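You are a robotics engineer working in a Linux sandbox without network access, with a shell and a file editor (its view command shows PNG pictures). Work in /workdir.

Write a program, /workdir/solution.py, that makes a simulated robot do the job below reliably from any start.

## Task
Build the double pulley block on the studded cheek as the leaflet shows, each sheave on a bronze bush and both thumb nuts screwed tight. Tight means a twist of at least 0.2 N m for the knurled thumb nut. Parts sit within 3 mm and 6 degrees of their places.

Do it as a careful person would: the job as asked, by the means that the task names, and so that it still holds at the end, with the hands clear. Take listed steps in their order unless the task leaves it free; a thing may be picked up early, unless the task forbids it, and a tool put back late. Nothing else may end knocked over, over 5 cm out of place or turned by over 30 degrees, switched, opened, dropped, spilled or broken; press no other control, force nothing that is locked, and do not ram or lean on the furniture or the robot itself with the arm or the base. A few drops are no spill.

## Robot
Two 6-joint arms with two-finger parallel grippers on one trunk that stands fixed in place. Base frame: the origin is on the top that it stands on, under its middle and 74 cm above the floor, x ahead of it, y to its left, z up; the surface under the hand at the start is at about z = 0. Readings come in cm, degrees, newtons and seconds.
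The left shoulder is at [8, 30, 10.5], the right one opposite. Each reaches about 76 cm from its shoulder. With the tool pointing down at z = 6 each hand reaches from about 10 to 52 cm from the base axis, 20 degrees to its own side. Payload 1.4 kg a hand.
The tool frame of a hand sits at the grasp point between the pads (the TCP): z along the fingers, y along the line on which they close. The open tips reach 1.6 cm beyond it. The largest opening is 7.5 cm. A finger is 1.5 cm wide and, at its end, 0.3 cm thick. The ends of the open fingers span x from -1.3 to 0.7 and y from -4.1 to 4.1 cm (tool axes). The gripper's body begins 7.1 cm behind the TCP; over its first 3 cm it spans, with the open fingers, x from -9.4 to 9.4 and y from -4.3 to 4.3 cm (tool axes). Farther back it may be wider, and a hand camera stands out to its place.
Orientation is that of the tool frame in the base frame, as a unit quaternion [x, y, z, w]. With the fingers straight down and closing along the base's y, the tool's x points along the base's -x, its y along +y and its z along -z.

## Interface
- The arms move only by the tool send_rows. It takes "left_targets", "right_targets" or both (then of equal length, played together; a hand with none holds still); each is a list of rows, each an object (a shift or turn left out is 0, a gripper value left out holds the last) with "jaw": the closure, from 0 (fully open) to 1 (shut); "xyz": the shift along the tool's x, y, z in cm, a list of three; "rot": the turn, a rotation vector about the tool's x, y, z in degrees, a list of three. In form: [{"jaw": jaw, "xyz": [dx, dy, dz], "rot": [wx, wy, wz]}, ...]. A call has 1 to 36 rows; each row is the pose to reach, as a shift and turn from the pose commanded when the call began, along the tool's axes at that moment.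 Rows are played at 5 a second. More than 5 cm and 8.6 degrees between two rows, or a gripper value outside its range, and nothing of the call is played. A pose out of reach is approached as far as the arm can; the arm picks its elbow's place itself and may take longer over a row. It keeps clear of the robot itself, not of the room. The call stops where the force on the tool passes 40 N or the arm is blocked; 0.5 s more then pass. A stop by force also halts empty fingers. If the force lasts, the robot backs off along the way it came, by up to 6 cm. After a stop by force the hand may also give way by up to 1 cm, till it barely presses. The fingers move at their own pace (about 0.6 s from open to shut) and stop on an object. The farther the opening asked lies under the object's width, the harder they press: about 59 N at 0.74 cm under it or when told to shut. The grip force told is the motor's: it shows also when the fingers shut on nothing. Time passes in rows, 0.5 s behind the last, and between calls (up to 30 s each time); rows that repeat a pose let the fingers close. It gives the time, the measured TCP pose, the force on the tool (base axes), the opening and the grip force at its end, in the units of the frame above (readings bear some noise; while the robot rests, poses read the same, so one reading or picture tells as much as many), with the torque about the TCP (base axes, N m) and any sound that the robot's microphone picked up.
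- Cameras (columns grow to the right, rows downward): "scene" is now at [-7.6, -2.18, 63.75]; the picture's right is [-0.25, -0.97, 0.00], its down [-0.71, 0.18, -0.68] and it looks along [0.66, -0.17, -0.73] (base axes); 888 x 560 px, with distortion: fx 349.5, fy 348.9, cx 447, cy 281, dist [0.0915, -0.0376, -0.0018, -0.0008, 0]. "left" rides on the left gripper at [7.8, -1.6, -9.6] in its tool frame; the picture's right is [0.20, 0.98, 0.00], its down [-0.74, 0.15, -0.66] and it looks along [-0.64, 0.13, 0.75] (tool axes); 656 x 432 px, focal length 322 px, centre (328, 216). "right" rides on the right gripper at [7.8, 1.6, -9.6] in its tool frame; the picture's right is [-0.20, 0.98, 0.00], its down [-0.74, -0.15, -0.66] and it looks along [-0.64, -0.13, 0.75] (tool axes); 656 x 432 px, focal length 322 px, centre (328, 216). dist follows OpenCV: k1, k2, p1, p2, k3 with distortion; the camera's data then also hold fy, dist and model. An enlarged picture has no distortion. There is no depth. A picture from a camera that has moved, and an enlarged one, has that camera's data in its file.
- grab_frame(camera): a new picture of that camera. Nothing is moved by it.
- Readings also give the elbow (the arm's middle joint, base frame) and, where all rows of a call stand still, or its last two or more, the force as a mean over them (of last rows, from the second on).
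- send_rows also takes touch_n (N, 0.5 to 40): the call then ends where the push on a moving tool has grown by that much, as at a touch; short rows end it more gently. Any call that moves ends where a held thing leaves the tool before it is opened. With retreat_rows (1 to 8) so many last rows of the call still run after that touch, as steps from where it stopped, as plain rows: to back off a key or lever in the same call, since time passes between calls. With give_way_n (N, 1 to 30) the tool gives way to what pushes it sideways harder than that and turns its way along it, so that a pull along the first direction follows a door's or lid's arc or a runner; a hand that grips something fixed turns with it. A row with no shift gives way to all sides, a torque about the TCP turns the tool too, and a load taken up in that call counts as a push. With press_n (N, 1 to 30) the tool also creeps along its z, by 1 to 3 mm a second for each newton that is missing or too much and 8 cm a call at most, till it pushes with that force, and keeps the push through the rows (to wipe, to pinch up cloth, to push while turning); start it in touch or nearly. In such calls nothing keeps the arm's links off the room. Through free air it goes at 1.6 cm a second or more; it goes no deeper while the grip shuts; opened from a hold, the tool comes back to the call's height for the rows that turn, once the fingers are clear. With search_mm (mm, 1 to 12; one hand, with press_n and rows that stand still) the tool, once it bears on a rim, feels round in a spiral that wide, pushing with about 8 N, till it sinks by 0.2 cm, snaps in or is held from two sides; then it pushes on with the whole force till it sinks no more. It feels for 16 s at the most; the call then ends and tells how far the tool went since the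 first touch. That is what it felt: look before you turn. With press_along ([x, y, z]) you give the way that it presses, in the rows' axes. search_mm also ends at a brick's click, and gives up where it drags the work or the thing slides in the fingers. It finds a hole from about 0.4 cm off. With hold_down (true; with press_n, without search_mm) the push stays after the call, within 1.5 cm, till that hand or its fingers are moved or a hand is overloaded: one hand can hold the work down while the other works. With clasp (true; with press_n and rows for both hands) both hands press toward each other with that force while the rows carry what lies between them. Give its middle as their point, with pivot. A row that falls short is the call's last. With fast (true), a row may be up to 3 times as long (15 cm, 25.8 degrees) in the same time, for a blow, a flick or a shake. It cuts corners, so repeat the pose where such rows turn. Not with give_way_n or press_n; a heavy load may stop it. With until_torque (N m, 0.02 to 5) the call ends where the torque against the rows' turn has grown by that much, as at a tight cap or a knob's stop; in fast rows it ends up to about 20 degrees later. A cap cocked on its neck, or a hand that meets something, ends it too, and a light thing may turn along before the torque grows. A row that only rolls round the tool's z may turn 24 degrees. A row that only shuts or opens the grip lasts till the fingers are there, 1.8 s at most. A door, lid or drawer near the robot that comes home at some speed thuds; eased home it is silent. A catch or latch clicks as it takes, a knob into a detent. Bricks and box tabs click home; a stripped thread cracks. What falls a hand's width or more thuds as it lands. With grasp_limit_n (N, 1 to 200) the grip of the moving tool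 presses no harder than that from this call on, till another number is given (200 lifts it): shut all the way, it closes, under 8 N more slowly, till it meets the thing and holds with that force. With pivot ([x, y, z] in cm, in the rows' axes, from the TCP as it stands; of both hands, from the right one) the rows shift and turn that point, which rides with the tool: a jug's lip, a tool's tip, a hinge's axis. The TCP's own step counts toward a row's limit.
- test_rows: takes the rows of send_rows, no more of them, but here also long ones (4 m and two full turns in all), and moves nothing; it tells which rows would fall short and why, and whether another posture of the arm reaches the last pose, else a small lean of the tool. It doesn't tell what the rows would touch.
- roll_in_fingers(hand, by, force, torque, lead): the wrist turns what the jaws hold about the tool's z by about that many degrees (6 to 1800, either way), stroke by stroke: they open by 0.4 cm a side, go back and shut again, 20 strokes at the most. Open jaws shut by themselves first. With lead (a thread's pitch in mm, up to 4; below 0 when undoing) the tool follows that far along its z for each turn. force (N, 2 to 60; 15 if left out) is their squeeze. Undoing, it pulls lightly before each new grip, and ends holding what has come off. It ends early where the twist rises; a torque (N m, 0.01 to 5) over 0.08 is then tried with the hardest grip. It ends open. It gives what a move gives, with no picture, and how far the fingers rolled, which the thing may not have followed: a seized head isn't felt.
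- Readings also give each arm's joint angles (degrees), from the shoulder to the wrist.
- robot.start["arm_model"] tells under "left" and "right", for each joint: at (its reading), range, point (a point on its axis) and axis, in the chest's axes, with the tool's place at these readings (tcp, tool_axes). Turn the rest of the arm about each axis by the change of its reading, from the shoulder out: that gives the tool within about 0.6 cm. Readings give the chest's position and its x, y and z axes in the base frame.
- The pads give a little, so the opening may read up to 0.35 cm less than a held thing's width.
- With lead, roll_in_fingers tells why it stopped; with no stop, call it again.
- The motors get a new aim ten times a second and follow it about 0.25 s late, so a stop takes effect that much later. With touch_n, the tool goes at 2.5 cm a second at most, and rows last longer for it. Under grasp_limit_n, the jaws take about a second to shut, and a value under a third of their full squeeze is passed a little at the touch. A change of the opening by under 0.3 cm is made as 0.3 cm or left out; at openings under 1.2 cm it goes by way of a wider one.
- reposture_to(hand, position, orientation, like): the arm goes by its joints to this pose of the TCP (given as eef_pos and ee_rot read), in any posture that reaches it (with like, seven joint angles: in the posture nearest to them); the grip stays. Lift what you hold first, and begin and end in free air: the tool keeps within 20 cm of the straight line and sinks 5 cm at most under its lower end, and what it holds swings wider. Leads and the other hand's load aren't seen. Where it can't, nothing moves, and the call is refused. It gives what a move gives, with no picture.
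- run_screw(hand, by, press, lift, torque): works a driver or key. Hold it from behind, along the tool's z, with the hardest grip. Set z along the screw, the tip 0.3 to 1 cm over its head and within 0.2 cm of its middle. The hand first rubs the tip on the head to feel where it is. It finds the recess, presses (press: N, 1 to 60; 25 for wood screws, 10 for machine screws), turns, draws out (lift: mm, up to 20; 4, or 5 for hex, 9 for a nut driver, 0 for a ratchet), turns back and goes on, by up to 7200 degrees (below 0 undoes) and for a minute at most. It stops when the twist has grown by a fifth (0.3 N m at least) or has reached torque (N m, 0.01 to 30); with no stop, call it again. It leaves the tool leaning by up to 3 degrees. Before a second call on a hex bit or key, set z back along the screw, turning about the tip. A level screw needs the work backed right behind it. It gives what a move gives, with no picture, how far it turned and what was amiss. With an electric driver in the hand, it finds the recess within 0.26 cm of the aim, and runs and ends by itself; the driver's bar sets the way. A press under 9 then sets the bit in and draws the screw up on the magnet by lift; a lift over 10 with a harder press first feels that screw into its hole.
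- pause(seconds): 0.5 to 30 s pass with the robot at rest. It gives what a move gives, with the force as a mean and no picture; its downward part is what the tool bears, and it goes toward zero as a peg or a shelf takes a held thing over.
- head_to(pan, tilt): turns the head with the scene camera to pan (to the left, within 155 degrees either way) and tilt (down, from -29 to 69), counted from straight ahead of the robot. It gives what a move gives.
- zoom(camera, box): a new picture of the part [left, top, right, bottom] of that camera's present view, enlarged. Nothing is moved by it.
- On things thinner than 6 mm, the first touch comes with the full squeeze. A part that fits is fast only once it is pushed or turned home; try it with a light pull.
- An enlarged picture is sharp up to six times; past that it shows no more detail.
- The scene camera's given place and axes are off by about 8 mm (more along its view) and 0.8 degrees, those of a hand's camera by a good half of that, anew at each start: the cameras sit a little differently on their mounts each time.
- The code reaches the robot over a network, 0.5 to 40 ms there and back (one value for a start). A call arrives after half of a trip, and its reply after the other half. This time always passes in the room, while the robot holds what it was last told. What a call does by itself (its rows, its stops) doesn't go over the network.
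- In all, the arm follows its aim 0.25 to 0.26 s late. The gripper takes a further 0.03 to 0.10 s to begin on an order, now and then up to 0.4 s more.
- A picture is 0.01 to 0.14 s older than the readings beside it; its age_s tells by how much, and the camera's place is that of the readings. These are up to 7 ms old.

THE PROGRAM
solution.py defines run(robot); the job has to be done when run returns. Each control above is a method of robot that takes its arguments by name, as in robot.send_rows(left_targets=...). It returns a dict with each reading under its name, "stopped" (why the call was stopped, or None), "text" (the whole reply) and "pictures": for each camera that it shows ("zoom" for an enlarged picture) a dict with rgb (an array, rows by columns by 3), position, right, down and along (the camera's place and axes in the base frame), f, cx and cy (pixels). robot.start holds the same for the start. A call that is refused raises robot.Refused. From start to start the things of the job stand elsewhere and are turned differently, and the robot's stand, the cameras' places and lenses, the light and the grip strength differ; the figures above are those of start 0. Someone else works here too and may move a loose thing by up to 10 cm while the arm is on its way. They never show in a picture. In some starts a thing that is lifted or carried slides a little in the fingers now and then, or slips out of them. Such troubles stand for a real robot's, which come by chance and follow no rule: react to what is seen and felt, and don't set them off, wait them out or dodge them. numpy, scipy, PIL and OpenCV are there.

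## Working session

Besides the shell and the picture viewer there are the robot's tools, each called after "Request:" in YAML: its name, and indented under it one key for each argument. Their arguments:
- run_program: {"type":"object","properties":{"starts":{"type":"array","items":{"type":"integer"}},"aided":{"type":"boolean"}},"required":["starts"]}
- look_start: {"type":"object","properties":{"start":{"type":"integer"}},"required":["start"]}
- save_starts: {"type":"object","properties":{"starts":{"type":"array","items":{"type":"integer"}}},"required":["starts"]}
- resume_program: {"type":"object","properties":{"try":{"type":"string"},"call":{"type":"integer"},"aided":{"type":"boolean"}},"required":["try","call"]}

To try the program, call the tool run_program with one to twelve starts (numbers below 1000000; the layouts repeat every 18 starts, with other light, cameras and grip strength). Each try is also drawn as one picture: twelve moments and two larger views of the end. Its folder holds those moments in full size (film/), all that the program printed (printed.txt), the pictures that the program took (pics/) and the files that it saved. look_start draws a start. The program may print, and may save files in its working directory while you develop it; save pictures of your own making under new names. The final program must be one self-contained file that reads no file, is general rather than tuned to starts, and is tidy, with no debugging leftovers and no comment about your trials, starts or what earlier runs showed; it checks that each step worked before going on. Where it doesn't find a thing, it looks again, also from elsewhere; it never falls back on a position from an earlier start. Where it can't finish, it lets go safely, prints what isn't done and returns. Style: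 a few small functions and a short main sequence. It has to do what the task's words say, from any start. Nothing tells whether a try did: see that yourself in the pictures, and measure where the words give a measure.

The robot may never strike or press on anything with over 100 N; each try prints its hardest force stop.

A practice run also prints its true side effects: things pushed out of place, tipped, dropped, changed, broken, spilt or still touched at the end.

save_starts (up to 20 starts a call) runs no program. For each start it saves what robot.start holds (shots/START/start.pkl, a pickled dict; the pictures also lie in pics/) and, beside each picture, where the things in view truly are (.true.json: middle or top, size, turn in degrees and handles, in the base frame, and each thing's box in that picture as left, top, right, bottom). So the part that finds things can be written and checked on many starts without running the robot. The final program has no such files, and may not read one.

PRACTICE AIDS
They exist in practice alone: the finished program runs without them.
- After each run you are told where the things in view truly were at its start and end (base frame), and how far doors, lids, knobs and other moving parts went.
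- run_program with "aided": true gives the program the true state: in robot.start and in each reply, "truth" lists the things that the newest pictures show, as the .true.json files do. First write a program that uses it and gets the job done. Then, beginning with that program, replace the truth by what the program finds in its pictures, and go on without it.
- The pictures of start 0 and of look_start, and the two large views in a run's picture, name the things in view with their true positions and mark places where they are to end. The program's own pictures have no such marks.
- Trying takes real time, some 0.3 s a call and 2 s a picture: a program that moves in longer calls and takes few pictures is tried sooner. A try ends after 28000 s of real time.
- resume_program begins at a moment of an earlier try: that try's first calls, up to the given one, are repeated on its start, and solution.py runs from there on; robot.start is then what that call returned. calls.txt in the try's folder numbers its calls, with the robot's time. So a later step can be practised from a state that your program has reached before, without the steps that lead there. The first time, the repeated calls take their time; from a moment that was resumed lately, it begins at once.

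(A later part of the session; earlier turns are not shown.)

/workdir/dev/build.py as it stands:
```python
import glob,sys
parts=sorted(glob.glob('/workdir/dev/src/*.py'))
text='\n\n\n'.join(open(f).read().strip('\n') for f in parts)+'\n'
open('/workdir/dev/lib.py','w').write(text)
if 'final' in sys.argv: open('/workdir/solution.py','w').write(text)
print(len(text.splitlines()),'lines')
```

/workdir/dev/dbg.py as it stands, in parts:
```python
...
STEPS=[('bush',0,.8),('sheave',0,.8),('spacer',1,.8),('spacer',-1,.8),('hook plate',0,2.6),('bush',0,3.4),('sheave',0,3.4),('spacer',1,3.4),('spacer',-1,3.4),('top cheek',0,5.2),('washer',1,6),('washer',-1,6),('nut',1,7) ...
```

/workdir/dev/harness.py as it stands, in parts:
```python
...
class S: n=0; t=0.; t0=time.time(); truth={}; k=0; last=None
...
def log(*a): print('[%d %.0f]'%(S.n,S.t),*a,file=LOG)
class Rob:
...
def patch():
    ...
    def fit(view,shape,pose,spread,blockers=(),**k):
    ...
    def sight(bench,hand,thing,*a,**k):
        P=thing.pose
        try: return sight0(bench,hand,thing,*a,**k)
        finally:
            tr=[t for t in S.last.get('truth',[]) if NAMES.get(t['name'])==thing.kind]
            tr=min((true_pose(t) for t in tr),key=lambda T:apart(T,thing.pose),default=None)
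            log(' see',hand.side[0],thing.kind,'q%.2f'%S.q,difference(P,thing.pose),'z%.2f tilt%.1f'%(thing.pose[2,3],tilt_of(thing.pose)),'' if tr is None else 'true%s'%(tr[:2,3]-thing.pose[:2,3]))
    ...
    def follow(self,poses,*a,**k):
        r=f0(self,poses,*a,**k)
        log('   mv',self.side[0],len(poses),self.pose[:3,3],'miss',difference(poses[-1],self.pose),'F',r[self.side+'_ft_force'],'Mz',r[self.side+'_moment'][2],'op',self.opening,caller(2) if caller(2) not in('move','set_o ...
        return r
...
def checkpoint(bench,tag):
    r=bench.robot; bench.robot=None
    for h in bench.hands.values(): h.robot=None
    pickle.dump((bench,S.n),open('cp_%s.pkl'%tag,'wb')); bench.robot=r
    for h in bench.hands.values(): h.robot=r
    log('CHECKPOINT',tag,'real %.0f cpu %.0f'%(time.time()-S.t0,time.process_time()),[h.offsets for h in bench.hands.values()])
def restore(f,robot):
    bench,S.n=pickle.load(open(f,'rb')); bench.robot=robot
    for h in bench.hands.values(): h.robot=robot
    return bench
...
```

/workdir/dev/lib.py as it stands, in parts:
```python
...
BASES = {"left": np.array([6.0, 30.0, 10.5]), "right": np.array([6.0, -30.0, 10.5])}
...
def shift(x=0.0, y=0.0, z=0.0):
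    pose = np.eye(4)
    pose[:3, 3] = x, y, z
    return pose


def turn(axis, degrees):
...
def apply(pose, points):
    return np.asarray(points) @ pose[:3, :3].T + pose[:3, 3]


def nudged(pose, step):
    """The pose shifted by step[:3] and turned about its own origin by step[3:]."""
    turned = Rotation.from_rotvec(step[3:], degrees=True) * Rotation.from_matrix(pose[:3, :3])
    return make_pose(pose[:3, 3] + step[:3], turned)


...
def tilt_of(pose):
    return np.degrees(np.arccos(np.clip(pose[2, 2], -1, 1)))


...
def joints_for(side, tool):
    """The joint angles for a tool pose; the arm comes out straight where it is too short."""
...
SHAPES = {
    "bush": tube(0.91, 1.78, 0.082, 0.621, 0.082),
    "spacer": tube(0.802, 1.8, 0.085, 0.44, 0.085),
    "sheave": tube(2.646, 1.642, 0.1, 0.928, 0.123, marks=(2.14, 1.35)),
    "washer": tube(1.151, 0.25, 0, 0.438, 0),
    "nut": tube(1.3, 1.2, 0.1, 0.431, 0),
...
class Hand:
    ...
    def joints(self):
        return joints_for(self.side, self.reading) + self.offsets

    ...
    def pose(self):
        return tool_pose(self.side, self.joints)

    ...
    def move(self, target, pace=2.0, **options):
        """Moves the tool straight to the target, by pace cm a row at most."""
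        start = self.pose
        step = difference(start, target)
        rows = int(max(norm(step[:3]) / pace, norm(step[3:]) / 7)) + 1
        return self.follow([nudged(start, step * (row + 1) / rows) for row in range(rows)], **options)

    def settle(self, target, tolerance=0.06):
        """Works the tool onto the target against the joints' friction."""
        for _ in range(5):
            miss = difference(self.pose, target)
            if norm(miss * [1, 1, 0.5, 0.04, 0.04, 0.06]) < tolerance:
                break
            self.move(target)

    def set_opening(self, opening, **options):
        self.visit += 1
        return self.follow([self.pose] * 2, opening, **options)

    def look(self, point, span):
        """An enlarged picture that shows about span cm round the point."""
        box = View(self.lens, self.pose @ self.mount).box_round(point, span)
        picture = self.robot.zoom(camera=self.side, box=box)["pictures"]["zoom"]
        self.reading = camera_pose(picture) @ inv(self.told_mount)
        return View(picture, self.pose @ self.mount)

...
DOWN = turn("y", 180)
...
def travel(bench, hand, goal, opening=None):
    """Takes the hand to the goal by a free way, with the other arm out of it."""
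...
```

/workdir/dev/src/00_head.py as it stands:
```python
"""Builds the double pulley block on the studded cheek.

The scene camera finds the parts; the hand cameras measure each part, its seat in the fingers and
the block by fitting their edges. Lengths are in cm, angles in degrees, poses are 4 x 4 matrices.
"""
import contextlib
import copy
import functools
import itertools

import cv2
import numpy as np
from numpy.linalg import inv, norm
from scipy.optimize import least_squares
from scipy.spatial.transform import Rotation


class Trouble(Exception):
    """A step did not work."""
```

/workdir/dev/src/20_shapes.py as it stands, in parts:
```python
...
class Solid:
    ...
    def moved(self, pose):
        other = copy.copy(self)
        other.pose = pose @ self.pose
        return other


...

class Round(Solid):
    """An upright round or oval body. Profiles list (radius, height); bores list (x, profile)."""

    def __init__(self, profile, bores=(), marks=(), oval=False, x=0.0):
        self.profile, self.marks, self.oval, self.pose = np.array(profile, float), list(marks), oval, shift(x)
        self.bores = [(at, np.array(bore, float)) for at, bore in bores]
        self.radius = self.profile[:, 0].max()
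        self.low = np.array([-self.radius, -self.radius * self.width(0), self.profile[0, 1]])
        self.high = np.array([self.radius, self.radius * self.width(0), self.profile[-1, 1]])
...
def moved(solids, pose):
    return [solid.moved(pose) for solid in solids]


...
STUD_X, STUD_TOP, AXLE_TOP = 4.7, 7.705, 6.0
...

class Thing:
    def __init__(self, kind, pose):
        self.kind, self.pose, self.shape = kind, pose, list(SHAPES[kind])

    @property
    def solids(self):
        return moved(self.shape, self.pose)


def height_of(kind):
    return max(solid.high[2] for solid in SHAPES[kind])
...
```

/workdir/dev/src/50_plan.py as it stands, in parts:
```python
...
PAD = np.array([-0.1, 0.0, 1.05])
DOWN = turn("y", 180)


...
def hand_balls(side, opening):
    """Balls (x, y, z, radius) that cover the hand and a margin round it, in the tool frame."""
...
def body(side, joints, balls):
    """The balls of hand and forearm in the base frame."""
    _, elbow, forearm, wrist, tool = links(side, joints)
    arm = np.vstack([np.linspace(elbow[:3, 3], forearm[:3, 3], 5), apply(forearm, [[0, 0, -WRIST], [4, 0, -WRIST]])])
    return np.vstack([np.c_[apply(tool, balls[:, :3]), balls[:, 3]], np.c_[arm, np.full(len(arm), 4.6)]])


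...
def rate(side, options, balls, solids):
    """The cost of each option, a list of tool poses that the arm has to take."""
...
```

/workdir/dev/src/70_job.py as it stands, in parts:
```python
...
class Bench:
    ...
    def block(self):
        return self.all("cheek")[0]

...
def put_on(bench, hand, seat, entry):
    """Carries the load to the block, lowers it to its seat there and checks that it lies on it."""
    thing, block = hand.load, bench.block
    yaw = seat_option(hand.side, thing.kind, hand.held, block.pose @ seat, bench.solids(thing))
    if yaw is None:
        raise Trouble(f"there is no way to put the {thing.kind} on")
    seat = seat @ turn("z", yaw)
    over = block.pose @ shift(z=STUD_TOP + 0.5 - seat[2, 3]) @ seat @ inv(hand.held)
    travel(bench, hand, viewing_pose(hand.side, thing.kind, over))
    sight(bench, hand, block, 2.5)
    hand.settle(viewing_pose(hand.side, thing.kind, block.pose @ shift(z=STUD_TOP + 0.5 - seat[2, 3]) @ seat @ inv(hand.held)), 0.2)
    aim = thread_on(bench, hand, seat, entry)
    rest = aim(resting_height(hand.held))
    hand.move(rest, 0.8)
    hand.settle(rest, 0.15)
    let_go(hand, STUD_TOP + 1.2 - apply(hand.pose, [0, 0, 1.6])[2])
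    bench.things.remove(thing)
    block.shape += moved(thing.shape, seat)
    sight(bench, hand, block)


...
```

```bash
cd /workdir; grep -v -e 'settle' runs/015_start12/log.txt | cut -c1-200 | head -50
```

```text
[435 0] nut at [4.7 0.  7. ]
[436 540]    mv r 28 [30.61  0.33 11.06] miss [ 0.01  0.09  0.26  0.81  0.   -0.27] F [1.6, 2.0, 0.4] Mz -0.06 op 4.43 drive
[437 540]  see r cheek q0.64 [-0.27 -0.25 -0.02 -1.61 -0.73  0.08] z-0.00 tilt0.2 true[0.95 0.27]
[438 543]    mv r 3 [30.34  0.55  9.4 ] miss [ 0.12  0.3   0.49  0.32 -0.15 -0.09] F [0.0, 0.9, 0.9] Mz 0.02 op 4.43 run
[441 544]  see r cheek q0.66 [-0.04 -0.04 -0.05 -0.12  0.27 -0.19] z-0.05 tilt0.2 true[0.99 0.31]
[442 544] STROKE 0 nut [ 4.67 -0.02  7.01] q0.61 z 7.0 [([31.2, 0.6, 7.6], 57.0)] [([27.2, 3.0, 5.6], -31.0)]
[445 548]    mv r 2 [30.33  0.44  8.83] miss [ 0.08  0.16  0.    0.43 -0.19  0.21] F [2.5, 3.7, 2.1] Mz -0.02 op 2.46 run
[446 554]    mv r 25 [30.37 -0.02  8.73] miss [ 0.16 -0.23 -0.05 -0.41 -0.4  -0.05] F [4.3, 4.5, 2.1] Mz 0.1 op 2.46 run
[446 554] TURNED  -93.37231337231732
[447 555]    mv r 2 [30.32 -0.03  8.72] miss [-0.05 -0.01 -0.   -0.21  0.08  0.11] F [1.4, 1.6, 1.3] Mz 0.04 op 4.36 run
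[448 557]    mv r 10 [30.01  0.17  8.66] miss [-0.2  -0.04 -0.12 -0.07  0.73 -0.78] F [5.2, 6.8, 2.4] Mz -0.07 op 4.36 run
[450 558]  see r cheek q0.58 [-0.06 -0.09 -0.04  0.14  0.43 -2.67] z-0.09 tilt0.5 true[1.05 0.31]
[451 558] STROKE 1 nut [ 4.72 -0.01  7.01] q0.57 z 6.930555555555555 [([31.1, 0.2, 7.5], -144.0)] [([27.2, 2.9, 5.6], -34.0)]
[455 562]    mv r 2 [30.27  0.04  8.61] miss [ 0.11  0.12 -0.04  0.54 -0.22 -0.04] F [1.3, 0.6, 0.4] Mz -0.01 op 2.3 run
[456 567]    mv r 25 [30.37 -0.41  8.54] miss [ 0.27 -0.32 -0.09 -0.77 -0.37 -0.03] F [7.0, 6.7, 2.6] Mz 0.07 op 2.29 run
[456 567] TURNED  -93.19547955872636
[457 568]    mv r 2 [30.29 -0.44  8.5 ] miss [-0.08 -0.03 -0.04 -0.07  0.15  0.15] F [1.9, 1.8, -0.2] Mz 0.0 op 4.39 run
[458 571]    mv r 10 [29.88  0.    8.93] miss [-0.22  0.09  0.3   0.2   0.28 -0.97] F [3.1, 4.3, 2.8] Mz -0.05 op 4.39 run
[460 572]  see r cheek q0.57 [ 0.03 -0.17  0.    0.11  0.35 -2.82] z-0.09 tilt0.9 true[1.02 0.28]
[461 572] STROKE 2 nut [ 4.72 -0.01  6.99] q0.61 z 6.861111111111111 [([31.0, -0.1, 7.4], 19.0)] [([27.3, 2.7, 5.6], -37.0)]
[466 576]    mv r 2 [30.13 -0.36  8.64] miss [ 0.13  0.19  0.04  0.63 -0.36  0.09] F [0.9, 1.5, 0.0] Mz 0.02 op 2.48 run
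[467 582]    mv r 25 [30.09 -0.95  8.51] miss [ 0.05 -0.48 -0.02 -0.74 -0.25  0.26] F [4.3, 1.9, 1.5] Mz 0.08 op 2.47 run
[467 582] TURNED  -92.85032737911254
[468 583]    mv r 2 [30.04 -0.97  8.47] miss [-0.05 -0.02 -0.04  0.09  0.21 -0.26] F [1.4, 1.0, 0.4] Mz 0.03 op 4.37 run
[469 586]    mv r 10 [30.02 -0.38  8.52] miss [-0.02  0.1  -0.02  0.05  0.22 -0.56] F [5.2, 6.8, 1.4] Mz -0.07 op 4.37 run
[470 586]  see r cheek q0.57 [ 0.09 -0.13 -0.01  0.2   0.19 -5.94] z-0.10 tilt1.1 true[1.13 0.22]
[471 586] STROKE 3 nut [ 4.69 -0.01  6.94] q0.61 z 6.791666666666666 [([30.8, -0.7, 7.4], 178.0)] [([27.4, 2.5, 5.6], -43.0)]
[475 590]    mv r 2 [29.91 -0.91  8.54] miss [ 0.08  0.15  0.12  0.43 -0.21 -0.04] F [1.3, 2.4, 1.4] Mz 0.01 op 2.3 run
[476 595]    mv r 25 [30.16 -1.24  8.45] miss [ 0.32 -0.21  0.01 -0.72 -0.76  0.29] F [4.0, 4.0, 2.1] Mz 0.1 op 2.29 run
[476 595] TURNED  -92.86900694675903
[477 596]    mv r 2 [29.99 -1.36  8.37] miss [-0.17 -0.12 -0.08 -0.1   0.02 -0.25] F [2.1, 1.4, 1.4] Mz 0.04 op 4.39 run
[478 599]    mv r 10 [29.78 -0.9   8.45] miss [-0.06  0.12  0.01  0.38  0.73 -0.76] F [4.4, 7.0, 1.6] Mz -0.06 op 4.39 run
[479 599]  see r cheek q0.54 [-0.06 -0.04  0.    0.07  0.45 -1.16] z-0.10 tilt1.6 true[1.19 0.16]
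[480 599] STROKE 4 nut [ 4.69 -0.02  6.91] q0.66 z 6.722222222222221 [([30.8, -0.9, 7.3], -26.0)] [([27.4, 2.4, 5.6], -44.0)]
[484 603]    mv r 2 [29.89 -1.03  8.47] miss [ 0.13  0.17  0.05  0.38 -0.43  0.1 ] F [1.7, 2.6, -0.4] Mz -0.02 op 2.48 run
[485 609]    mv r 25 [29.96 -1.29  8.35] miss [ 0.19 -0.15  0.02 -0.47 -0.13  0.09] F [0.6, 0.4, -0.2] Mz 0.11 op 2.47 run
[485 609] TURNED  -92.9889330087119
[486 610]    mv r 2 [29.77 -1.35  8.37] miss [-0.2  -0.06  0.02 -0.21  0.07  0.01] F [0.9, 1.7, 0.9] Mz 0.01 op 4.37 run
[487 612]    mv r 10 [29.75 -1.18  8.34] miss [-0.03 -0.04  0.01 -0.05  0.46 -0.42] F [4.8, 6.7, 1.9] Mz -0.12 op 4.37 run
[488 612]  see r cheek q0.48 [0. 0. 0. 0. 0. 0.] z-0.10 tilt1.6 true[1.29 0.06]
[488 612] Traceback (most recent call last):
  File "solution.py", line 13, in run
    lib.sight(B,h,blk)
    ~~~~~~~~~^^^^^^^^^
  File "/workdir/dev/harness.py", line 35, in sight
    try: return sight0(bench,hand,thing,*a,**k)
                ~~~~~~^^^^^^^^^^^^^^^^^^^^^^^^^
  File "/workdir/dev/lib.py", line 769, in sight
    raise Trouble(f"the {thing.kind} is not where it was")
lib.Trouble: the cheek is not where it was
```

```bash
cd /workdir; head -2 runs/015_start12/calls.txt; tail -1 runs/015_start12/calls.txt; cat > solution.py <<'E'
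import sys; sys.path.insert(0,'/workdir/dev')
from harness import *
def run(robot):
    patch(); robot=Rob(robot); B=restore('/workdir/runs/014_start12/cp_12.pkl',robot); h=B.hands['right']
    try:
        blk=B.block; nut=blk.shape[-1]; log('nut at',nut.pose[:3,3]); x=nut.pose[0,3]; z=7.0
        def aim(z,roll):
            c=apply(blk.pose,[x,0,z+.3+1.6]); d=c-BASES['right']
            return shift(*c)@turn('z',np.degrees(np.arctan2(d[1],d[0]))+roll)@DOWN
        lib.travel(B,h,shift(z=2)@aim(z,100),4.4); lib.sight(B,h,blk,1); h.move(aim(z,100),1)
        for i in range(14):
            h.settle(aim(z,100),.25); nut.pose=shift(x,0,z)
            try: lib.sight(B,h,blk,1)
            except Trouble as e: log(e)
            v=h.look(apply(blk.pose,[x,0,z+.6]),5)
            F,q=lib.fit(v,SHAPES['nut'],blk.pose@shift(x,0,z),[.2,.2,.2,2,2,0],h.solids)
            rel=inv(blk.pose)@F; tr=[t for t in S.last['truth'] if 'nut' in t['name'] and t['centre'][2]>5]
            log('STROKE',i,'nut',rel[:3,3],'q%.2f'%q,'z%.2f'%z,[(t['centre'],t['yaw']) for t in tr],[(t['centre'],t['yaw']) for t in S.last['truth'] if 'top' in t['name']])
            if i==9: checkpoint(B,'near')
            h.settle(aim(z,100),.1); r=h.set_opening(0)
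            r=h.follow([aim(z-.125*k*8/360,100-8*k) for k in range(1,26)],until_torque=.3); z=max(z-.125*200/360,6.25)
            log('TURNED',r['text'][:300] if r['stopped'] else '',h.joints[5],r['right_moment'][2])
            if r['stopped']:
                checkpoint(B,'tight'); r=robot.pause(seconds=1); log(r['right_moment'],r['right_ft_force'])
                h.look(apply(blk.pose,[x,0,z+.6]),15); log([(t['name'],t['centre'],t['yaw']) for t in S.last['truth']])
                h.set_opening(4.4); r=robot.pause(seconds=1); log(r['right_moment'],r['right_ft_force']); break
            h.set_opening(4.4)
            h.follow([aim(z,-100+20*k) for k in range(1,11)],fast=True)
        h.move(shift(z=4)@h.pose); checkpoint(B,'nut1')
    except Exception: log(traceback.format_exc()); print('failed',traceback.format_exc()[-200:])
E
```

```text
1 6.0 s send_rows
2 10.0 s send_rows
488 612.5 s zoom
```

Request:
resume_program:
  try: "014_start12"
  call: 435
  aided: true

```text
start 12: the program ran to its end; ended at 722 s after 119 calls; force stops 0; side effects: none; picture: runs/016_start12/film.png
truly, at the start (base frame, cm): studded cheek middle [27.3, 5.2, 3.9], turned -105.0 degrees; hook plate middle [26.5, -32.9, 2.2], turned -90.0 degrees; top cheek middle [35.7, -30.3, 2.2], turned -90.0 degrees; bronze bush middle [15.4, 1.0, 0.9], turned 27.0 degrees; rope sheave middle [15.0, 23.5, 0.8], turned -111.0 degrees; steel spacer middle [28.9, -13.8, 0.9], turned -135.0 degrees; steel spacer middle [38.6, 10.5, 0.9], turned -12.0 degrees; bronze bush middle [45.1, 12.0, 0.9], turned 137.0 degrees; rope sheave middle [31.1, 31.8, 0.8], turned 172.0 degrees; steel spacer middle [26.1, -8.1, 0.9], turned 87.0 degrees; steel spacer middle [45.9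, -12.8, 0.9], turned -34.0 degrees; thick washer middle [41.5, -2.0, 2.3], turned -90.0 degrees; thick washer middle [41.5, -8.0, 2.3], turned -90.0 degrees; knurled thumb nut middle [18.4, -12.5, 0.6], turned 111.0 degrees; knurled thumb nut middle [13.7, -11.2, 0.6], turned -177.0 degrees; pulley leaflet middle [60.2, -9.8, 13.3], turned -90.0 degrees
truly, at the end (base frame, cm): studded cheek middle [34.1, 0.8, 3.9], turned -171.0 degrees; hook plate middle [30.7, 0.3, 3.0], turned -171.0 degrees; top cheek middle [34.1, 0.8, 5.6], turned -171.0 degrees; thick washer middle [29.5, 0.1, 6.1], turned 138.0 degrees; thick washer middle [38.8, 1.6, 6.1], turned 116.0 degrees; knurled thumb nut middle [29.5, 0.1, 6.8], turned -100.0 degrees; knurled thumb nut middle [13.7, -11.2, 0.6], turned -177.0 degrees; pulley leaflet middle [60.2, -9.8, 13.3], turned -90.0 degrees
```

```bash
cd /workdir; grep -v -e ' mv ' runs/016_start12/log.txt | cut -c1-420 | tail -36
```

```text
[487 617] STROKE 5 nut [ 4.66 -0.02  6.59] q0.63 z6.65 [([30.7, -0.9, 7.2], 133.0)] [([27.3, 2.4, 5.6], -44.0)]
[491 627] TURNED  -92.70551413955775 0.1
[494 630]  see r cheek q0.69 [ 0.06 -0.17  0.02 -0.03 -0.02 -3.63] z0.02 tilt0.2 true[0.95 0.28]
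[495 630] STROKE 6 nut [ 4.65 -0.01  6.5 ] q0.62 z6.58 [([30.6, -1.2, 7.2], -71.0)] [([27.3, 2.2, 5.6], -47.0)]
[500 641] TURNED  -92.56392486725008 0.04
[503 644]  see r cheek q0.69 [ 0.   -0.19 -0.05 -0.04  0.07 -4.09] z-0.03 tilt0.2 true[1.04 0.26]
[504 644] STROKE 7 nut [ 4.68 -0.02  6.45] q0.68 z6.51 [([30.3, -1.7, 7.1], 88.0)] [([27.4, 2.0, 5.6], -51.0)]
[508 654] TURNED  -92.39611058400412 0.06
[512 659]  see r cheek q0.68 [ 0.14 -0.29 -0.02 -0.1   0.01 -3.48] z-0.05 tilt0.3 true[0.91 0.35]
[513 659] STROKE 8 nut [4.65 0.   6.42] q0.65 z6.44 [([30.2, -2.0, 7.0], -116.0)] [([27.4, 1.8, 5.6], -54.0)]
[519 670] TURNED  -92.61278977573355 0.08
[522 674]  see r cheek q0.69 [-0.12  0.04 -0.   -0.02  0.02 -0.63] z-0.05 tilt0.3 true[1.03 0.31]
[523 674] STROKE 9 nut [ 4.71 -0.01  6.34] q0.64 z6.37 [([30.1, -2.1, 7.0], 44.0)] [([27.4, 1.8, 5.6], -55.0)]
[523 674] CHECKPOINT near real 280 cpu 19 [array([-0.1 ,  0.33,  0.55,  1.59, -0.19, -3.44]), array([ 0.22,  0.31,  0.05,  2.94, -3.51, -5.18])]
[528 684] TURNED  -92.59920036986773 0.13
[531 688]  see r cheek q0.72 [ 0.04 -0.2   0.02 -0.06 -0.04 -4.18] z-0.03 tilt0.3 true[0.99 0.31]
[532 688] STROKE 10 nut [ 4.7  -0.02  6.26] q0.62 z6.31 [([29.8, -2.5, 6.9], -162.0)] [([27.4, 1.6, 5.6], -59.0)]
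[539 701] TURNED  -92.1275766805723 0.12
[543 705]  see r cheek q0.71 [ 0.03 -0.06  0.   -0.07 -0.08 -1.73] z-0.03 tilt0.4 true[0.96 0.27]
[544 705] STROKE 11 nut [ 4.7  -0.01  6.21] q0.57 z6.25 [([29.8, -2.6, 6.8], 18.0)] [([27.4, 1.5, 5.6], -61.0)]
[549 717] STOPPED send_rows stopped in row 19 (right hand): the torque grew by the amount asked; the commanded pose is now the measured one
[549 717] TURNED time: 716.8
left_eef_pos: [18.54, 29.78, 11.94]
left_ee_rot: [-0.033, 0.993, -0.004, 0.109]
left_ft_force: [1.0, -0.8, 0.6]
left_moment: [0.01, 0.01, 0.01]
left_opening: 6.14
left_grasp_force: 0.1
left_joint angles: [-0.4, -35.3, 0.0, 129.3, 73.5, 89.9, 3.5]
left_elbow: [-7.19, 29.9, 32.1]
right_eef -36.476655238263696 0.0
[549 717] CHECKPOINT tight real 356 cpu 22 [array([-0.1 ,  0.33,  0.55,  1.59, -0.19, -3.44]), array([ 0.21,  0.31,  0.06,  2.92, -3.5 , -5.24])]
[550 718] [-0.21, 0.05, 0.07] [-1.6, -0.1, -1.7]
[551 718] [('studded cheek', [34.1, 0.7, 4.0], -172.0), ('hook plate', [30.7, 0.2, 3.2], -172.0), ('top cheek', [34.2, 0.5, 5.8], -172.0), ('rope sheave', [34.1, 0.9, 1.8], 77.0), ('rope sheave', [34.1, 0.6, 4.4], -2.0), ('thick washer', [29.5, -0.1, 6.3], 137.0), ('thick washer', [38.8, 1.1, 6.3], 115.0), ('knurled thumb nut', [29.5, -0.2, 7.0], -101.0), ('knurled thumb nut', [13.7, -11.2, 0.6], -177.0), ('pulley le
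[553 721] [0.06, -0.02, -0.04] [-2.1, -0.6, -0.9]
[554 722] CHECKPOINT nut1 real 364 cpu 22 [array([-0.1 ,  0.33,  0.55,  1.59, -0.19, -3.44]), array([ 0.21,  0.31,  0.06,  2.92, -3.5 , -5.24])]
```

```bash
cd /workdir; cat > solution.py <<'E'
import sys; sys.path.insert(0,'/workdir/dev')
from harness import *
def run(robot):
    patch(); robot=Rob(robot); B=restore('/workdir/runs/016_start12/cp_near.pkl',robot); h=B.hands['right']
    try:
        blk=B.block; nut=blk.shape[-1]; x=nut.pose[0,3]; z=6.35
        def aim(z,roll):
            c=apply(blk.pose,[x,0,z+.3+1.6]); d=c-BASES['right']
            return shift(*c)@turn('z',np.degrees(np.arctan2(d[1],d[0]))+roll)@DOWN
        def tell(tag,r):
            h.look(apply(blk.pose,[x,0,z+.6]),15); T=S.last['truth']
            n=[t for t in T if 'nut' in t['name'] and t['centre'][2]>5][0]; c=[t for t in T if 'top' in t['name']][0]
            log(tag,'J6 %.1f'%h.joints[5],'M',r['right_moment'],'F',r['right_ft_force'],'op',h.opening,'z%.2f'%h.pose[2,3],'nut',n['centre'],n['yaw'],'blk',c['yaw'],c['tilt'],'rel',(n['yaw']-c['yaw'])%360,r['stopped'] or '')
        h.settle(aim(z,100),.1); r=h.set_opening(0); tell('shut',r)
        r=h.follow([aim(z-.125*k*8/360,100-8*k) for k in range(1,26)]); z=6.28; tell('turned',r)
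        h.set_opening(4.4); h.follow([aim(z,-100+20*k) for k in range(1,11)],fast=True); lib.sight(B,h,blk,1)
        h.settle(aim(z,100),.1); r=h.set_opening(0); tell('shut',r)
        r=h.follow([h.pose]*8,press_n=25); tell('pressed',r)
        roll=100
        for i in range(14):
            n=5 if i<1 else 2
            P=h.pose; r=h.follow([nudged(P,[0,0,0,0,0,-6*k]) for k in range(1,n+1)],press_n=25); tell('step',r)
            if r['right_moment'][2]>.8: break
        r=h.set_opening(4.4); tell('open',r)
        h.move(shift(z=4)@h.pose)
    except Exception: log(traceback.format_exc()); print('failed',traceback.format_exc()[-200:])
E
```

```text
(no output)
```

Request:
resume_program:
  try: "016_start12"
  call: 523
  aided: true

```text
start 12: the program ran to its end; ended at 713 s after 48 calls; force stops 0; side effects: tackle top is still touched; picture: runs/017_start12/film.png
truly, at the start (base frame, cm): studded cheek middle [27.3, 5.2, 3.9], turned -105.0 degrees; hook plate middle [26.5, -32.9, 2.2], turned -90.0 degrees; top cheek middle [35.7, -30.3, 2.2], turned -90.0 degrees; bronze bush middle [15.4, 1.0, 0.9], turned 27.0 degrees; rope sheave middle [15.0, 23.5, 0.8], turned -111.0 degrees; steel spacer middle [28.9, -13.8, 0.9], turned -135.0 degrees; steel spacer middle [38.6, 10.5, 0.9], turned -12.0 degrees; bronze bush middle [45.1, 12.0, 0.9], turned 137.0 degrees; rope sheave middle [31.1, 31.8, 0.8], turned 172.0 degrees; steel spacer middle [26.1, -8.1, 0.9], turned 87.0 degrees; steel spacer middle [45.9, -12.8, 0.9], turned -34.0 degrees; thick washer middle [41.5, -2.0, 2.3], turned -90.0 degrees; thick washer middle [41.5, -8.0, 2.3], turned -90.0 degrees; knurled thumb nut middle [18.4, -12.5, 0.6], turned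 111.0 degrees; knurled thumb nut middle [13.7, -11.2, 0.6], turned -177.0 degrees; pulley leaflet middle [60.2, -9.8, 13.3], turned -90.0 degrees
truly, at the end (base frame, cm): studded cheek middle [27.4, 1.7, 3.9], turned -57.0 degrees; hook plate middle [29.3, -1.2, 3.0], turned -56.0 degrees; top cheek middle [27.5, 1.7, 5.6], turned -57.0 degrees; rope sheave middle [27.3, 1.7, 1.6], turned -168.0 degrees; bronze bush middle [27.4, 1.7, 4.3], turned 162.0 degrees; rope sheave middle [27.4, 1.7, 4.2], turned 113.0 degrees; thick washer middle [24.8, 5.7, 6.1], turned -129.0 degrees; knurled thumb nut middle [30.0, -2.2, 6.8], turned 34.0 degrees; knurled thumb nut middle [13.7, -11.2, 0.6], turned -177.0 degrees; pulley leaflet middle [60.2, -9.8, 13.3], turned -90.0 degrees
```

```bash
cd /workdir; grep -v -e ' mv ' runs/017_start12/log.txt | cut -c1-220 | tail -36
```

```text
[528 679] shut J6 93.1 M [0.0, -0.01, -0.01] F [-0.4, -0.4, -0.1] op 2.29 z8.24 nut [30.0, -2.2, 7.0] 39.0 blk -56.0 0 rel 95.0 
[530 684] turned J6 -92.3 M [-0.02, 0.14, 0.13] F [5.8, 4.3, 2.4] op 2.29 z8.14 nut [30.0, -2.2, 6.9] -161.0 blk -56.0 0 rel 255.0 
[533 688]  see r cheek q0.63 [ 0.04 -0.07  0.01  0.38  0.16 -1.06] z-0.04 tilt0.2 true[0.99 0.28]
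[538 694] shut J6 93.4 M [0.04, -0.03, 0.09] F [1.4, 2.2, -0.2] op 2.47 z8.17 nut [30.0, -2.2, 6.9] -162.0 blk -57.0 0 rel 255.0 
[540 696] pressed J6 92.6 M [-0.58, 0.19, -0.04] F [-3.3, 2.4, 19.7] op 2.5 z7.90 nut [30.0, -2.2, 6.9] -162.0 blk -57.0 0 rel 255.0 
[542 697] step J6 63.0 M [-0.55, 0.45, 0.03] F [-4.3, -1.5, 21.1] op 2.51 z7.68 nut [30.0, -2.2, 6.9] 170.0 blk -57.0 0 rel 227.0 
[544 698] step J6 51.6 M [-0.48, 0.43, 0.07] F [-4.9, -1.2, 21.0] op 2.5 z7.49 nut [30.0, -2.2, 6.9] 161.0 blk -57.0 0 rel 218.0 
[546 699] step J6 41.2 M [-0.62, 0.87, 0.17] F [0.6, 2.9, 25.4] op 2.5 z7.45 nut [30.0, -2.2, 6.9] 151.0 blk -57.0 1 rel 208.0 
[548 700] step J6 31.1 M [-0.48, 0.91, 0.2] F [-2.1, -0.6, 23.7] op 2.48 z7.41 nut [30.0, -2.3, 6.9] 140.0 blk -57.0 0 rel 197.0 
[550 701] step J6 19.7 M [-0.12, 0.56, 0.14] F [0.0, -1.8, 23.0] op 2.46 z7.38 nut [30.0, -2.2, 6.9] 129.0 blk -57.0 0 rel 186.0 
[552 702] step J6 9.2 M [-0.06, 0.5, 0.21] F [-1.2, -2.9, 25.2] op 2.42 z7.33 nut [30.0, -2.3, 6.9] 121.0 blk -57.0 0 rel 178.0 
[554 703] step J6 -1.5 M [-0.2, 0.62, 0.19] F [3.5, 2.4, 26.7] op 2.41 z7.22 nut [30.0, -2.2, 6.9] 110.0 blk -57.0 0 rel 167.0 
[556 704] step J6 -12.1 M [0.23, 0.51, 0.25] F [3.5, -0.8, 26.6] op 2.33 z7.21 nut [30.0, -2.2, 6.9] 104.0 blk -56.0 0 rel 160.0 
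[558 705] step J6 -21.9 M [0.36, 0.38, 0.27] F [2.6, -2.4, 26.3] op 2.31 z7.19 nut [30.0, -2.2, 6.9] 93.0 blk -56.0 1 rel 149.0 
[560 706] step J6 -33.0 M [0.15, 0.0, 0.23] F [1.2, -2.2, 26.0] op 2.31 z7.17 nut [30.0, -2.2, 6.8] 81.0 blk -56.0 1 rel 137.0 
[562 707] step J6 -43.7 M [0.05, -0.29, 0.23] F [1.3, -4.1, 26.7] op 2.31 z7.15 nut [30.0, -2.2, 6.8] 69.0 blk -56.0 1 rel 125.0 
[564 708] step J6 -54.2 M [-0.1, 0.17, 0.34] F [3.8, -4.3, 27.7] op 2.31 z7.13 nut [30.0, -2.2, 6.8] 58.0 blk -56.0 1 rel 114.0 
[566 709] step J6 -65.0 M [-0.22, -0.18, 0.28] F [1.6, -4.9, 26.3] op 2.31 z7.14 nut [30.0, -2.2, 6.8] 46.0 blk -57.0 1 rel 103.0 
[568 710] step J6 -76.9 M [-0.56, -0.1, 0.25] F [1.0, -3.9, 28.2] op 2.31 z7.11 nut [30.0, -2.2, 6.8] 34.0 blk -57.0 0 rel 91.0 
[570 711] open J6 -77.6 M [0.02, -0.49, 0.02] F [-1.8, -8.7, 25.0] op 4.36 z6.94 nut [30.0, -2.2, 6.8] 34.0 blk -57.0 1 rel 91.0 
```

```bash
cd /workdir
python3 - <<'E'
p='dev/src/00_head.py'; s=open(p).read()
s=s.replace('from scipy.spatial.transform','from scipy.spatial.distance import cdist\nfrom scipy.spatial.transform')
open(p,'w').write(s)
p='dev/src/20_shapes.py'; s=open(p).read()
s=s.replace('''class Round(Solid):''','''class Balls(Solid):
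    """A body made of balls (x, y, z, radius)."""

    drawn = False

    def __init__(self, balls):
        self.centres, self.radii = balls[:, :3], balls[:, 3]
        self.low, self.high = (self.centres - balls[:, 3:]).min(0), (self.centres + balls[:, 3:]).max(0)

    def gap(self, points):
        return (cdist(points.reshape(-1, 3), self.centres) - self.radii).min(1).reshape(points.shape[:-1])


class Round(Solid):''')
s=s.replace('''class Thing:
    def __init__(self, kind, pose):
        self.kind, self.pose, self.shape = kind, pose, list(SHAPES[kind])
''','''class Thing:
    """A thing on the bench; the poses of the parts that it carries are given in its own frame."""

    def __init__(self, kind, pose):
        self.kind, self.pose, self.parts = kind, pose, []

    @property
    def shape(self):
        return SHAPES[self.kind] + [solid for part in self.parts for solid in part.solids]
''')
open(p,'w').write(s)
p='dev/src/50_plan.py'; s=open(p).read()
s+='''

def nut_grip(side, nut, roll):
    """The upright tool pose that grips a nut on its stud, with the wrist rolled that far."""
    x, y, z = nut[:3, 3]
    swing = np.degrees(np.arctan2(y - BASES[side][1], x - BASES[side][0]))
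    return shift(x, y, z + 1.9) @ turn("z", swing + roll) @ DOWN


def screwing_plan(nut, other_top, solids):
    """The arm that turns the nut, the rolls of its stroke, and the pose in which the other arm holds the block."""
    presses = [shift(*other_top) @ turn("z", yaw) @ turn("y", -lean) @ turn("z", roll) @ DOWN @ shift(z=-1.6)
               for yaw in range(0, 360, 20) for lean in (35, 45, 55) for roll in (0, -45, 45, -90, 90)]
    for span in (200, 140, 90, 60):
        plans = []
        for (side, helper), first in itertools.product(itertools.permutations(BASES), range(100, span - 101, -20)):
            balls, sweep = hand_balls(side, NUT_OPENING), [nut_grip(side, nut, first - roll) for roll in range(0, span + 1, 20)]
            cost = rate(side, [[shift(z=0.5) @ pose for pose in sweep]], balls, solids)[0]
            if cost < np.inf:
                swept = Balls(np.vstack([body(side, joints_for(side, pose), balls + [0, 0, 0, 1.0]) for pose in sweep]))
                costs = rate(helper, [[shift(z=1.2) @ pose] for pose in presses], hand_balls(helper, 0), solids + [swept])
                plans.append((cost + costs.min(), side, np.arange(first, first - span - 1, -8), presses[costs.argmin()]))
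        best = min(plans, key=lambda plan: plan[0], default=[np.inf])
        if best[0] < np.inf:
            return best[1:]
    raise Trouble("there is no room to turn the nut")
'''
s=s.replace('DOWN = turn("y", 180)','DOWN = turn("y", 180)\nNUT_OPENING = 4.2')
open(p,'w').write(s)
p='dev/src/70_job.py'; s=open(p).read()
s=s.replace('''    block.shape += moved(thing.shape, seat)
''','''    block.parts.append(Thing(thing.kind, seat))
''')
open(p,'w').write(s)
E
python3 dev/build.py
cat > dev/t9.py <<'E'
from dbg import *
def stack(P,hook=0):
    B=Thing('cheek',P)
    for k,x,z in STEPS: B.parts.append(Thing(k,shift(x*STUD_X,0,z)@turn('z',hook*(k=='hook plate'))))
    return B
if __name__=='__main__':
  for x,y in ((18,3),(27,2),(31,0),(22,-8)):
    for yaw in (0,30,60,90,135):
        B=stack(shift(x,y)@turn('z',yaw)); out=[]; t0=time.time()
        for sg in (1,-1):
            try:
                side,rolls,P=screwing_plan(B.pose@shift(sg*STUD_X,0,6.25),apply(B.pose,[-sg*STUD_X,0,7.7]),B.solids+SHAPES['pole'])
                hs='left' if side=='right' else 'right'
                out.append('%s %d..%d lean%.0f J%s'%(side[0],rolls[0],rolls[-1],180-tilt_of(P),joints_for(hs,P).round()))
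            except Trouble: out.append('FAIL')
        print(x,y,yaw,out,'%.0fs'%(time.time()-t0),flush=True)
E
OMP_NUM_THREADS=1 python3 dev/t9.py
```

```text
946 lines
18 3 0 ['r 40..-96 lean55 J[-104.  -32.  158.  -82.   34.  -61.]', 'r 60..-28 lean45 J[-37.  27.  91. -15. -44. -18.]'] 36s
18 3 30 ['l 100..-36 lean55 J[ 87. -33. 161. -93.  -5.  86.]', 'l 20..-68 lean55 J[ 46.  33.  81. -19.  55.  52.]'] 34s
18 3 60 ['l 80..-8 lean35 J[ 80. -25. 142. -62.   0.  90.]', 'r 100..12 lean55 J[-30.  25. 102. -11. -50. -32.]'] 35s
18 3 90 ['l 100..12 lean45 J[ 58. -31. 152. -75.   1. -89.]', 'r -40..-96 lean35 J[-46. -37. 147. -54.  -8.  79.]'] 45s
18 3 135 ['l -40..-96 lean35 J[ 45.  24.  90. -21.  35.   6.]', 'r 0..-88 lean45 J[-96. -39. 153. -63.  25. -63.]'] 52s
27 2 0 ['l 100..-100 lean55 J[ 85.  41.  75.  -6. -52. -25.]', 'r 100..12 lean45 J[-31.  28.  84. -23. -45. -44.]'] 20s
27 2 30 ['l 100..-36 lean55 J[ 84. -12. 147. -91. -34.  61.]', 'r 100..12 lean55 J[-22.  33.  87. -19. -54. -13.]'] 33s
27 2 60 ['l 100..-36 lean55 J[ 83.  -2. 135. -76. -47.  41.]', 'r -40..-96 lean45 J[-22.  -3. 129. -65. -37.  42.]'] 29s
27 2 90 ['l 100..12 lean45 J[ 31.  -5. 132. -70.  32. -51.]', 'r 0..-88 lean55 J[-52. -36. 162. -90.  -6. -94.]'] 35s
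27 2 135 ['l -40..-96 lean55 J[ 27.  33.  88. -26.  55.   6.]', 'l 100..-100 lean55 J[ 86.  30.  92. -38. -55.   7.]'] 23s
31 0 0 ['l 100..-100 lean55 J[ 81.  18. 110. -50. -54.  15.]', 'r 100..12 lean55 J[-27.  41.  68. -15. -55. -50.]'] 12s
31 0 30 ['l 80..-56 lean55 J[ 79.  13. 116. -54. -54.  18.]', 'r 100..44 lean45 J[-25.  40.  70. -15. -45.  -6.]'] 33s
31 0 60 ['l 100..-36 lean55 J[ 67. -18. 152. -96. -22.  74.]', 'r -40..-96 lean45 J[-23.   7. 119. -65. -36.  43.]'] 28s
31 0 90 ['l 100..12 lean35 J[ 27.   4. 117. -54.  27. -43.]', 'r 0..-88 lean55 J[-25. -12. 148. -95. -28.  68.]'] 20s
31 0 135 ['l -40..-96 lean55 J[ 22.  41.  74. -14.  54.  14.]', 'r 40..-96 lean55 J[-77.  -4. 138. -83.  43. -49.]'] 32s
22 -8 0 ['r 40..-96 lean55 J[-86.  -4. 135. -93.  21. -29.]', 'r 100..12 lean45 J[-47.  29.  83. -38. -43. -22.]'] 23s
22 -8 30 ['l 100..-36 lean55 J[100. -40. 159. -64. -45.  45.]', 'r 100..12 lean45 J[-43.  45.  62. -10. -45. -10.]'] 16s
22 -8 60 ['l 80..-8 lean35 J[ 43. -49. 151. -47.  -2. -92.]', 'r -40..-96 lean45 J[-45.  -1. 130. -78. -24.  64.]'] 28s
22 -8 90 ['l 100..12 lean55 J[ 10. -47. 162. -68.  39. -56.]', 'r 0..-88 lean55 J[ -78.  -13.  150. -100.   15.  -79.]'] 28s
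Still running in the background as job /tmp/bash_jobs.1000/fd2a00f787ca (pid 3010).
```

```bash
cd /workdir; kill -- -$(cat /tmp/bash_jobs.1000/fd2a00f787ca/pid) 2>/dev/null; python3 - <<'E'
p='dev/src/50_plan.py'; s=open(p).read()
s=s[:s.index('def screwing_plan')]+'''def screwing_plan(nut, other_top, solids):
    """The arm that turns the nut, the rolls of its stroke, and the pose in which the other arm holds the block."""
    presses = [shift(*other_top) @ turn("z", yaw) @ turn("y", -lean) @ turn("z", roll) @ DOWN @ shift(z=-1.6)
               for yaw in range(0, 360, 15) for lean in (35, 45, 55) for roll in range(-90, 91, 30)]
    rolls, plans = np.arange(100, -101, -10), []
    for side, helper in itertools.permutations(BASES):
        grips, balls = [nut_grip(side, nut, roll) for roll in rolls], hand_balls(side, NUT_OPENING)
        usable = rate(side, [[shift(z=0.5) @ grip] for grip in grips], balls, solids) < np.inf
        worker = [Balls(body(side, joints_for(side, grip), balls)) for grip in grips]
        costs = rate(helper, [[shift(z=0.6) @ press, shift(z=3) @ press] for press in presses], hand_balls(helper, 0), solids)
        for cost, press in zip(costs, presses):
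            if cost < np.inf:
                arm = body(helper, joints_for(helper, press), hand_balls(helper, 0))
                free = usable & [(solid.gap(arm[:, :3]) - arm[:, 3]).min() > 1.5 for solid in worker]
                stroke = max((rolls[free & (np.cumsum(~free) == run)] for run in range(len(rolls))), key=len)
                plans += [(cost + 60 / len(stroke), side, stroke, press)] * (len(stroke) > 4)
    if not plans:
        raise Trouble("there is no room to turn the nut")
    return min(plans, key=lambda plan: plan[0])[1:]
'''
open(p,'w').write(s)
E
python3 dev/build.py; sed -i 's/((18,3),(27,2),(31,0),(22,-8))/((18,3),(29,2))/' dev/t9.py; OMP_NUM_THREADS=1 timeout 500 python3 dev/t9.py
```

```text
948 lines
18 3 0 ['FAIL', 'FAIL'] 1s
18 3 30 ['FAIL', 'FAIL'] 1s
18 3 60 ['FAIL', 'FAIL'] 1s
18 3 90 ['FAIL', 'FAIL'] 1s
18 3 135 ['FAIL', 'FAIL'] 1s
29 2 0 ['FAIL', 'FAIL'] 1s
29 2 30 ['FAIL', 'FAIL'] 1s
29 2 60 ['FAIL', 'FAIL'] 1s
29 2 90 ['FAIL', 'FAIL'] 1s
29 2 135 ['FAIL', 'FAIL'] 1s
```

```bash
cd /workdir; sed -i 's/\[\[shift(z=0.6) @ press, shift(z=3) @ press\] for press in presses\]/[[shift(z=1.0) @ press, shift(z=3) @ press] for press in presses]/' dev/src/50_plan.py; python3 dev/build.py; sed -i 's/0,7.7\]/0,8.2]/' dev/t9.py; OMP_NUM_THREADS=1 timeout 500 python3 dev/t9.py
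```

```text
948 linesTraceback (most recent call last):
  File "/workdir/dev/t9.py", line 12, in <module>
    side,rolls,P=screwing_plan(B.pose@shift(sg*STUD_X,0,6.25),apply(B.pose,[-sg*STUD_X,0,8.2]),B.solids+SHAPES['pole'])
                 ~~~~~~~~~~~~~^^^^^^^^^^^^^^^^^^^^^^^^^^^^^^^^^^^^^^^^^^^^^^^^^^^^^^^^^^^^^^^^^^^^^^^^^^^^^^^^^^^^^^^^^
  File "/workdir/dev/lib.py", line 754, in screwing_plan
    plans += [(cost + 60 / len(stroke), side, stroke, press)] * (len(stroke) > 4)
                      ~~~^~~~~~~~~~~~~
ZeroDivisionError: division by zero
```

```bash
cd /workdir; python3 - <<'E'
p='dev/src/50_plan.py'; s=open(p).read()
s=s.replace('''                plans += [(cost + 60 / len(stroke), side, stroke, press)] * (len(stroke) > 4)
''','''                if len(stroke) > 4:
                    plans.append((cost + 60 / len(stroke), side, stroke, press))
''')
open(p,'w').write(s)
E
python3 dev/build.py; OMP_NUM_THREADS=1 timeout 500 python3 dev/t9.py
```

```text
949 lines
18 3 0 ['r 30..-60 lean55 J[-90. -43. 158. -80.  12. -51.]', 'r 80..-20 lean55 J[-33.  28.  95. -16. -53. -21.]'] 5s
18 3 30 ['l 100..-30 lean55 J[ 77. -36. 160. -89.  10.  97.]', 'r 100..0 lean55 J[-30.  25.  99. -14. -52. -25.]'] 5s
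18 3 60 ['l 100..-10 lean45 J[ 83. -32. 151. -74.  -6.  84.]', 'r 100..30 lean45 J[-32.  15. 106. -19. -44. -17.]'] 5s
18 3 90 ['l 100..10 lean55 J[ 46. -30. 157. -89.  24. -72.]', 'r -10..-100 lean55 J[-86. -54. 164. -72.  21. -74.]'] 5s
18 3 135 ['l -20..-100 lean45 J[ 41.  23.  95. -24.  45.   6.]', 'r 30..-100 lean55 J[-107.  -29.  153.  -68.   46.  -43.]'] 5s
29 2 0 ['l 100..-90 lean45 J[ 82.  21.  98. -38. -44.  12.]', 'l -20..-100 lean55 J[ 30.  39.  71. -21.  55.  30.]'] 6s
29 2 30 ['l 100..-70 lean55 J[ 83.  17. 109. -46. -54.  12.]', 'r 100..30 lean55 J[-19.  24. 100. -40. -55.   8.]'] 6s
29 2 60 ['l 100..-40 lean55 J[ 77.  -9. 143. -88. -37.  58.]', 'r -30..-100 lean45 J[-21.  -2. 128. -66. -35.  46.]'] 7s
29 2 90 ['l 100..-10 lean55 J[ 32. -15. 149. -96.  22. -73.]', 'r 10..-100 lean55 J[-32. -28. 157. -93. -11.  82.]'] 7s
29 2 135 ['l -40..-100 lean45 J[ 28.  34.  78. -21.  45.   2.]', 'l 100..-100 lean55 J[ 83.  17. 112. -66. -50.  35.]'] 6s
```

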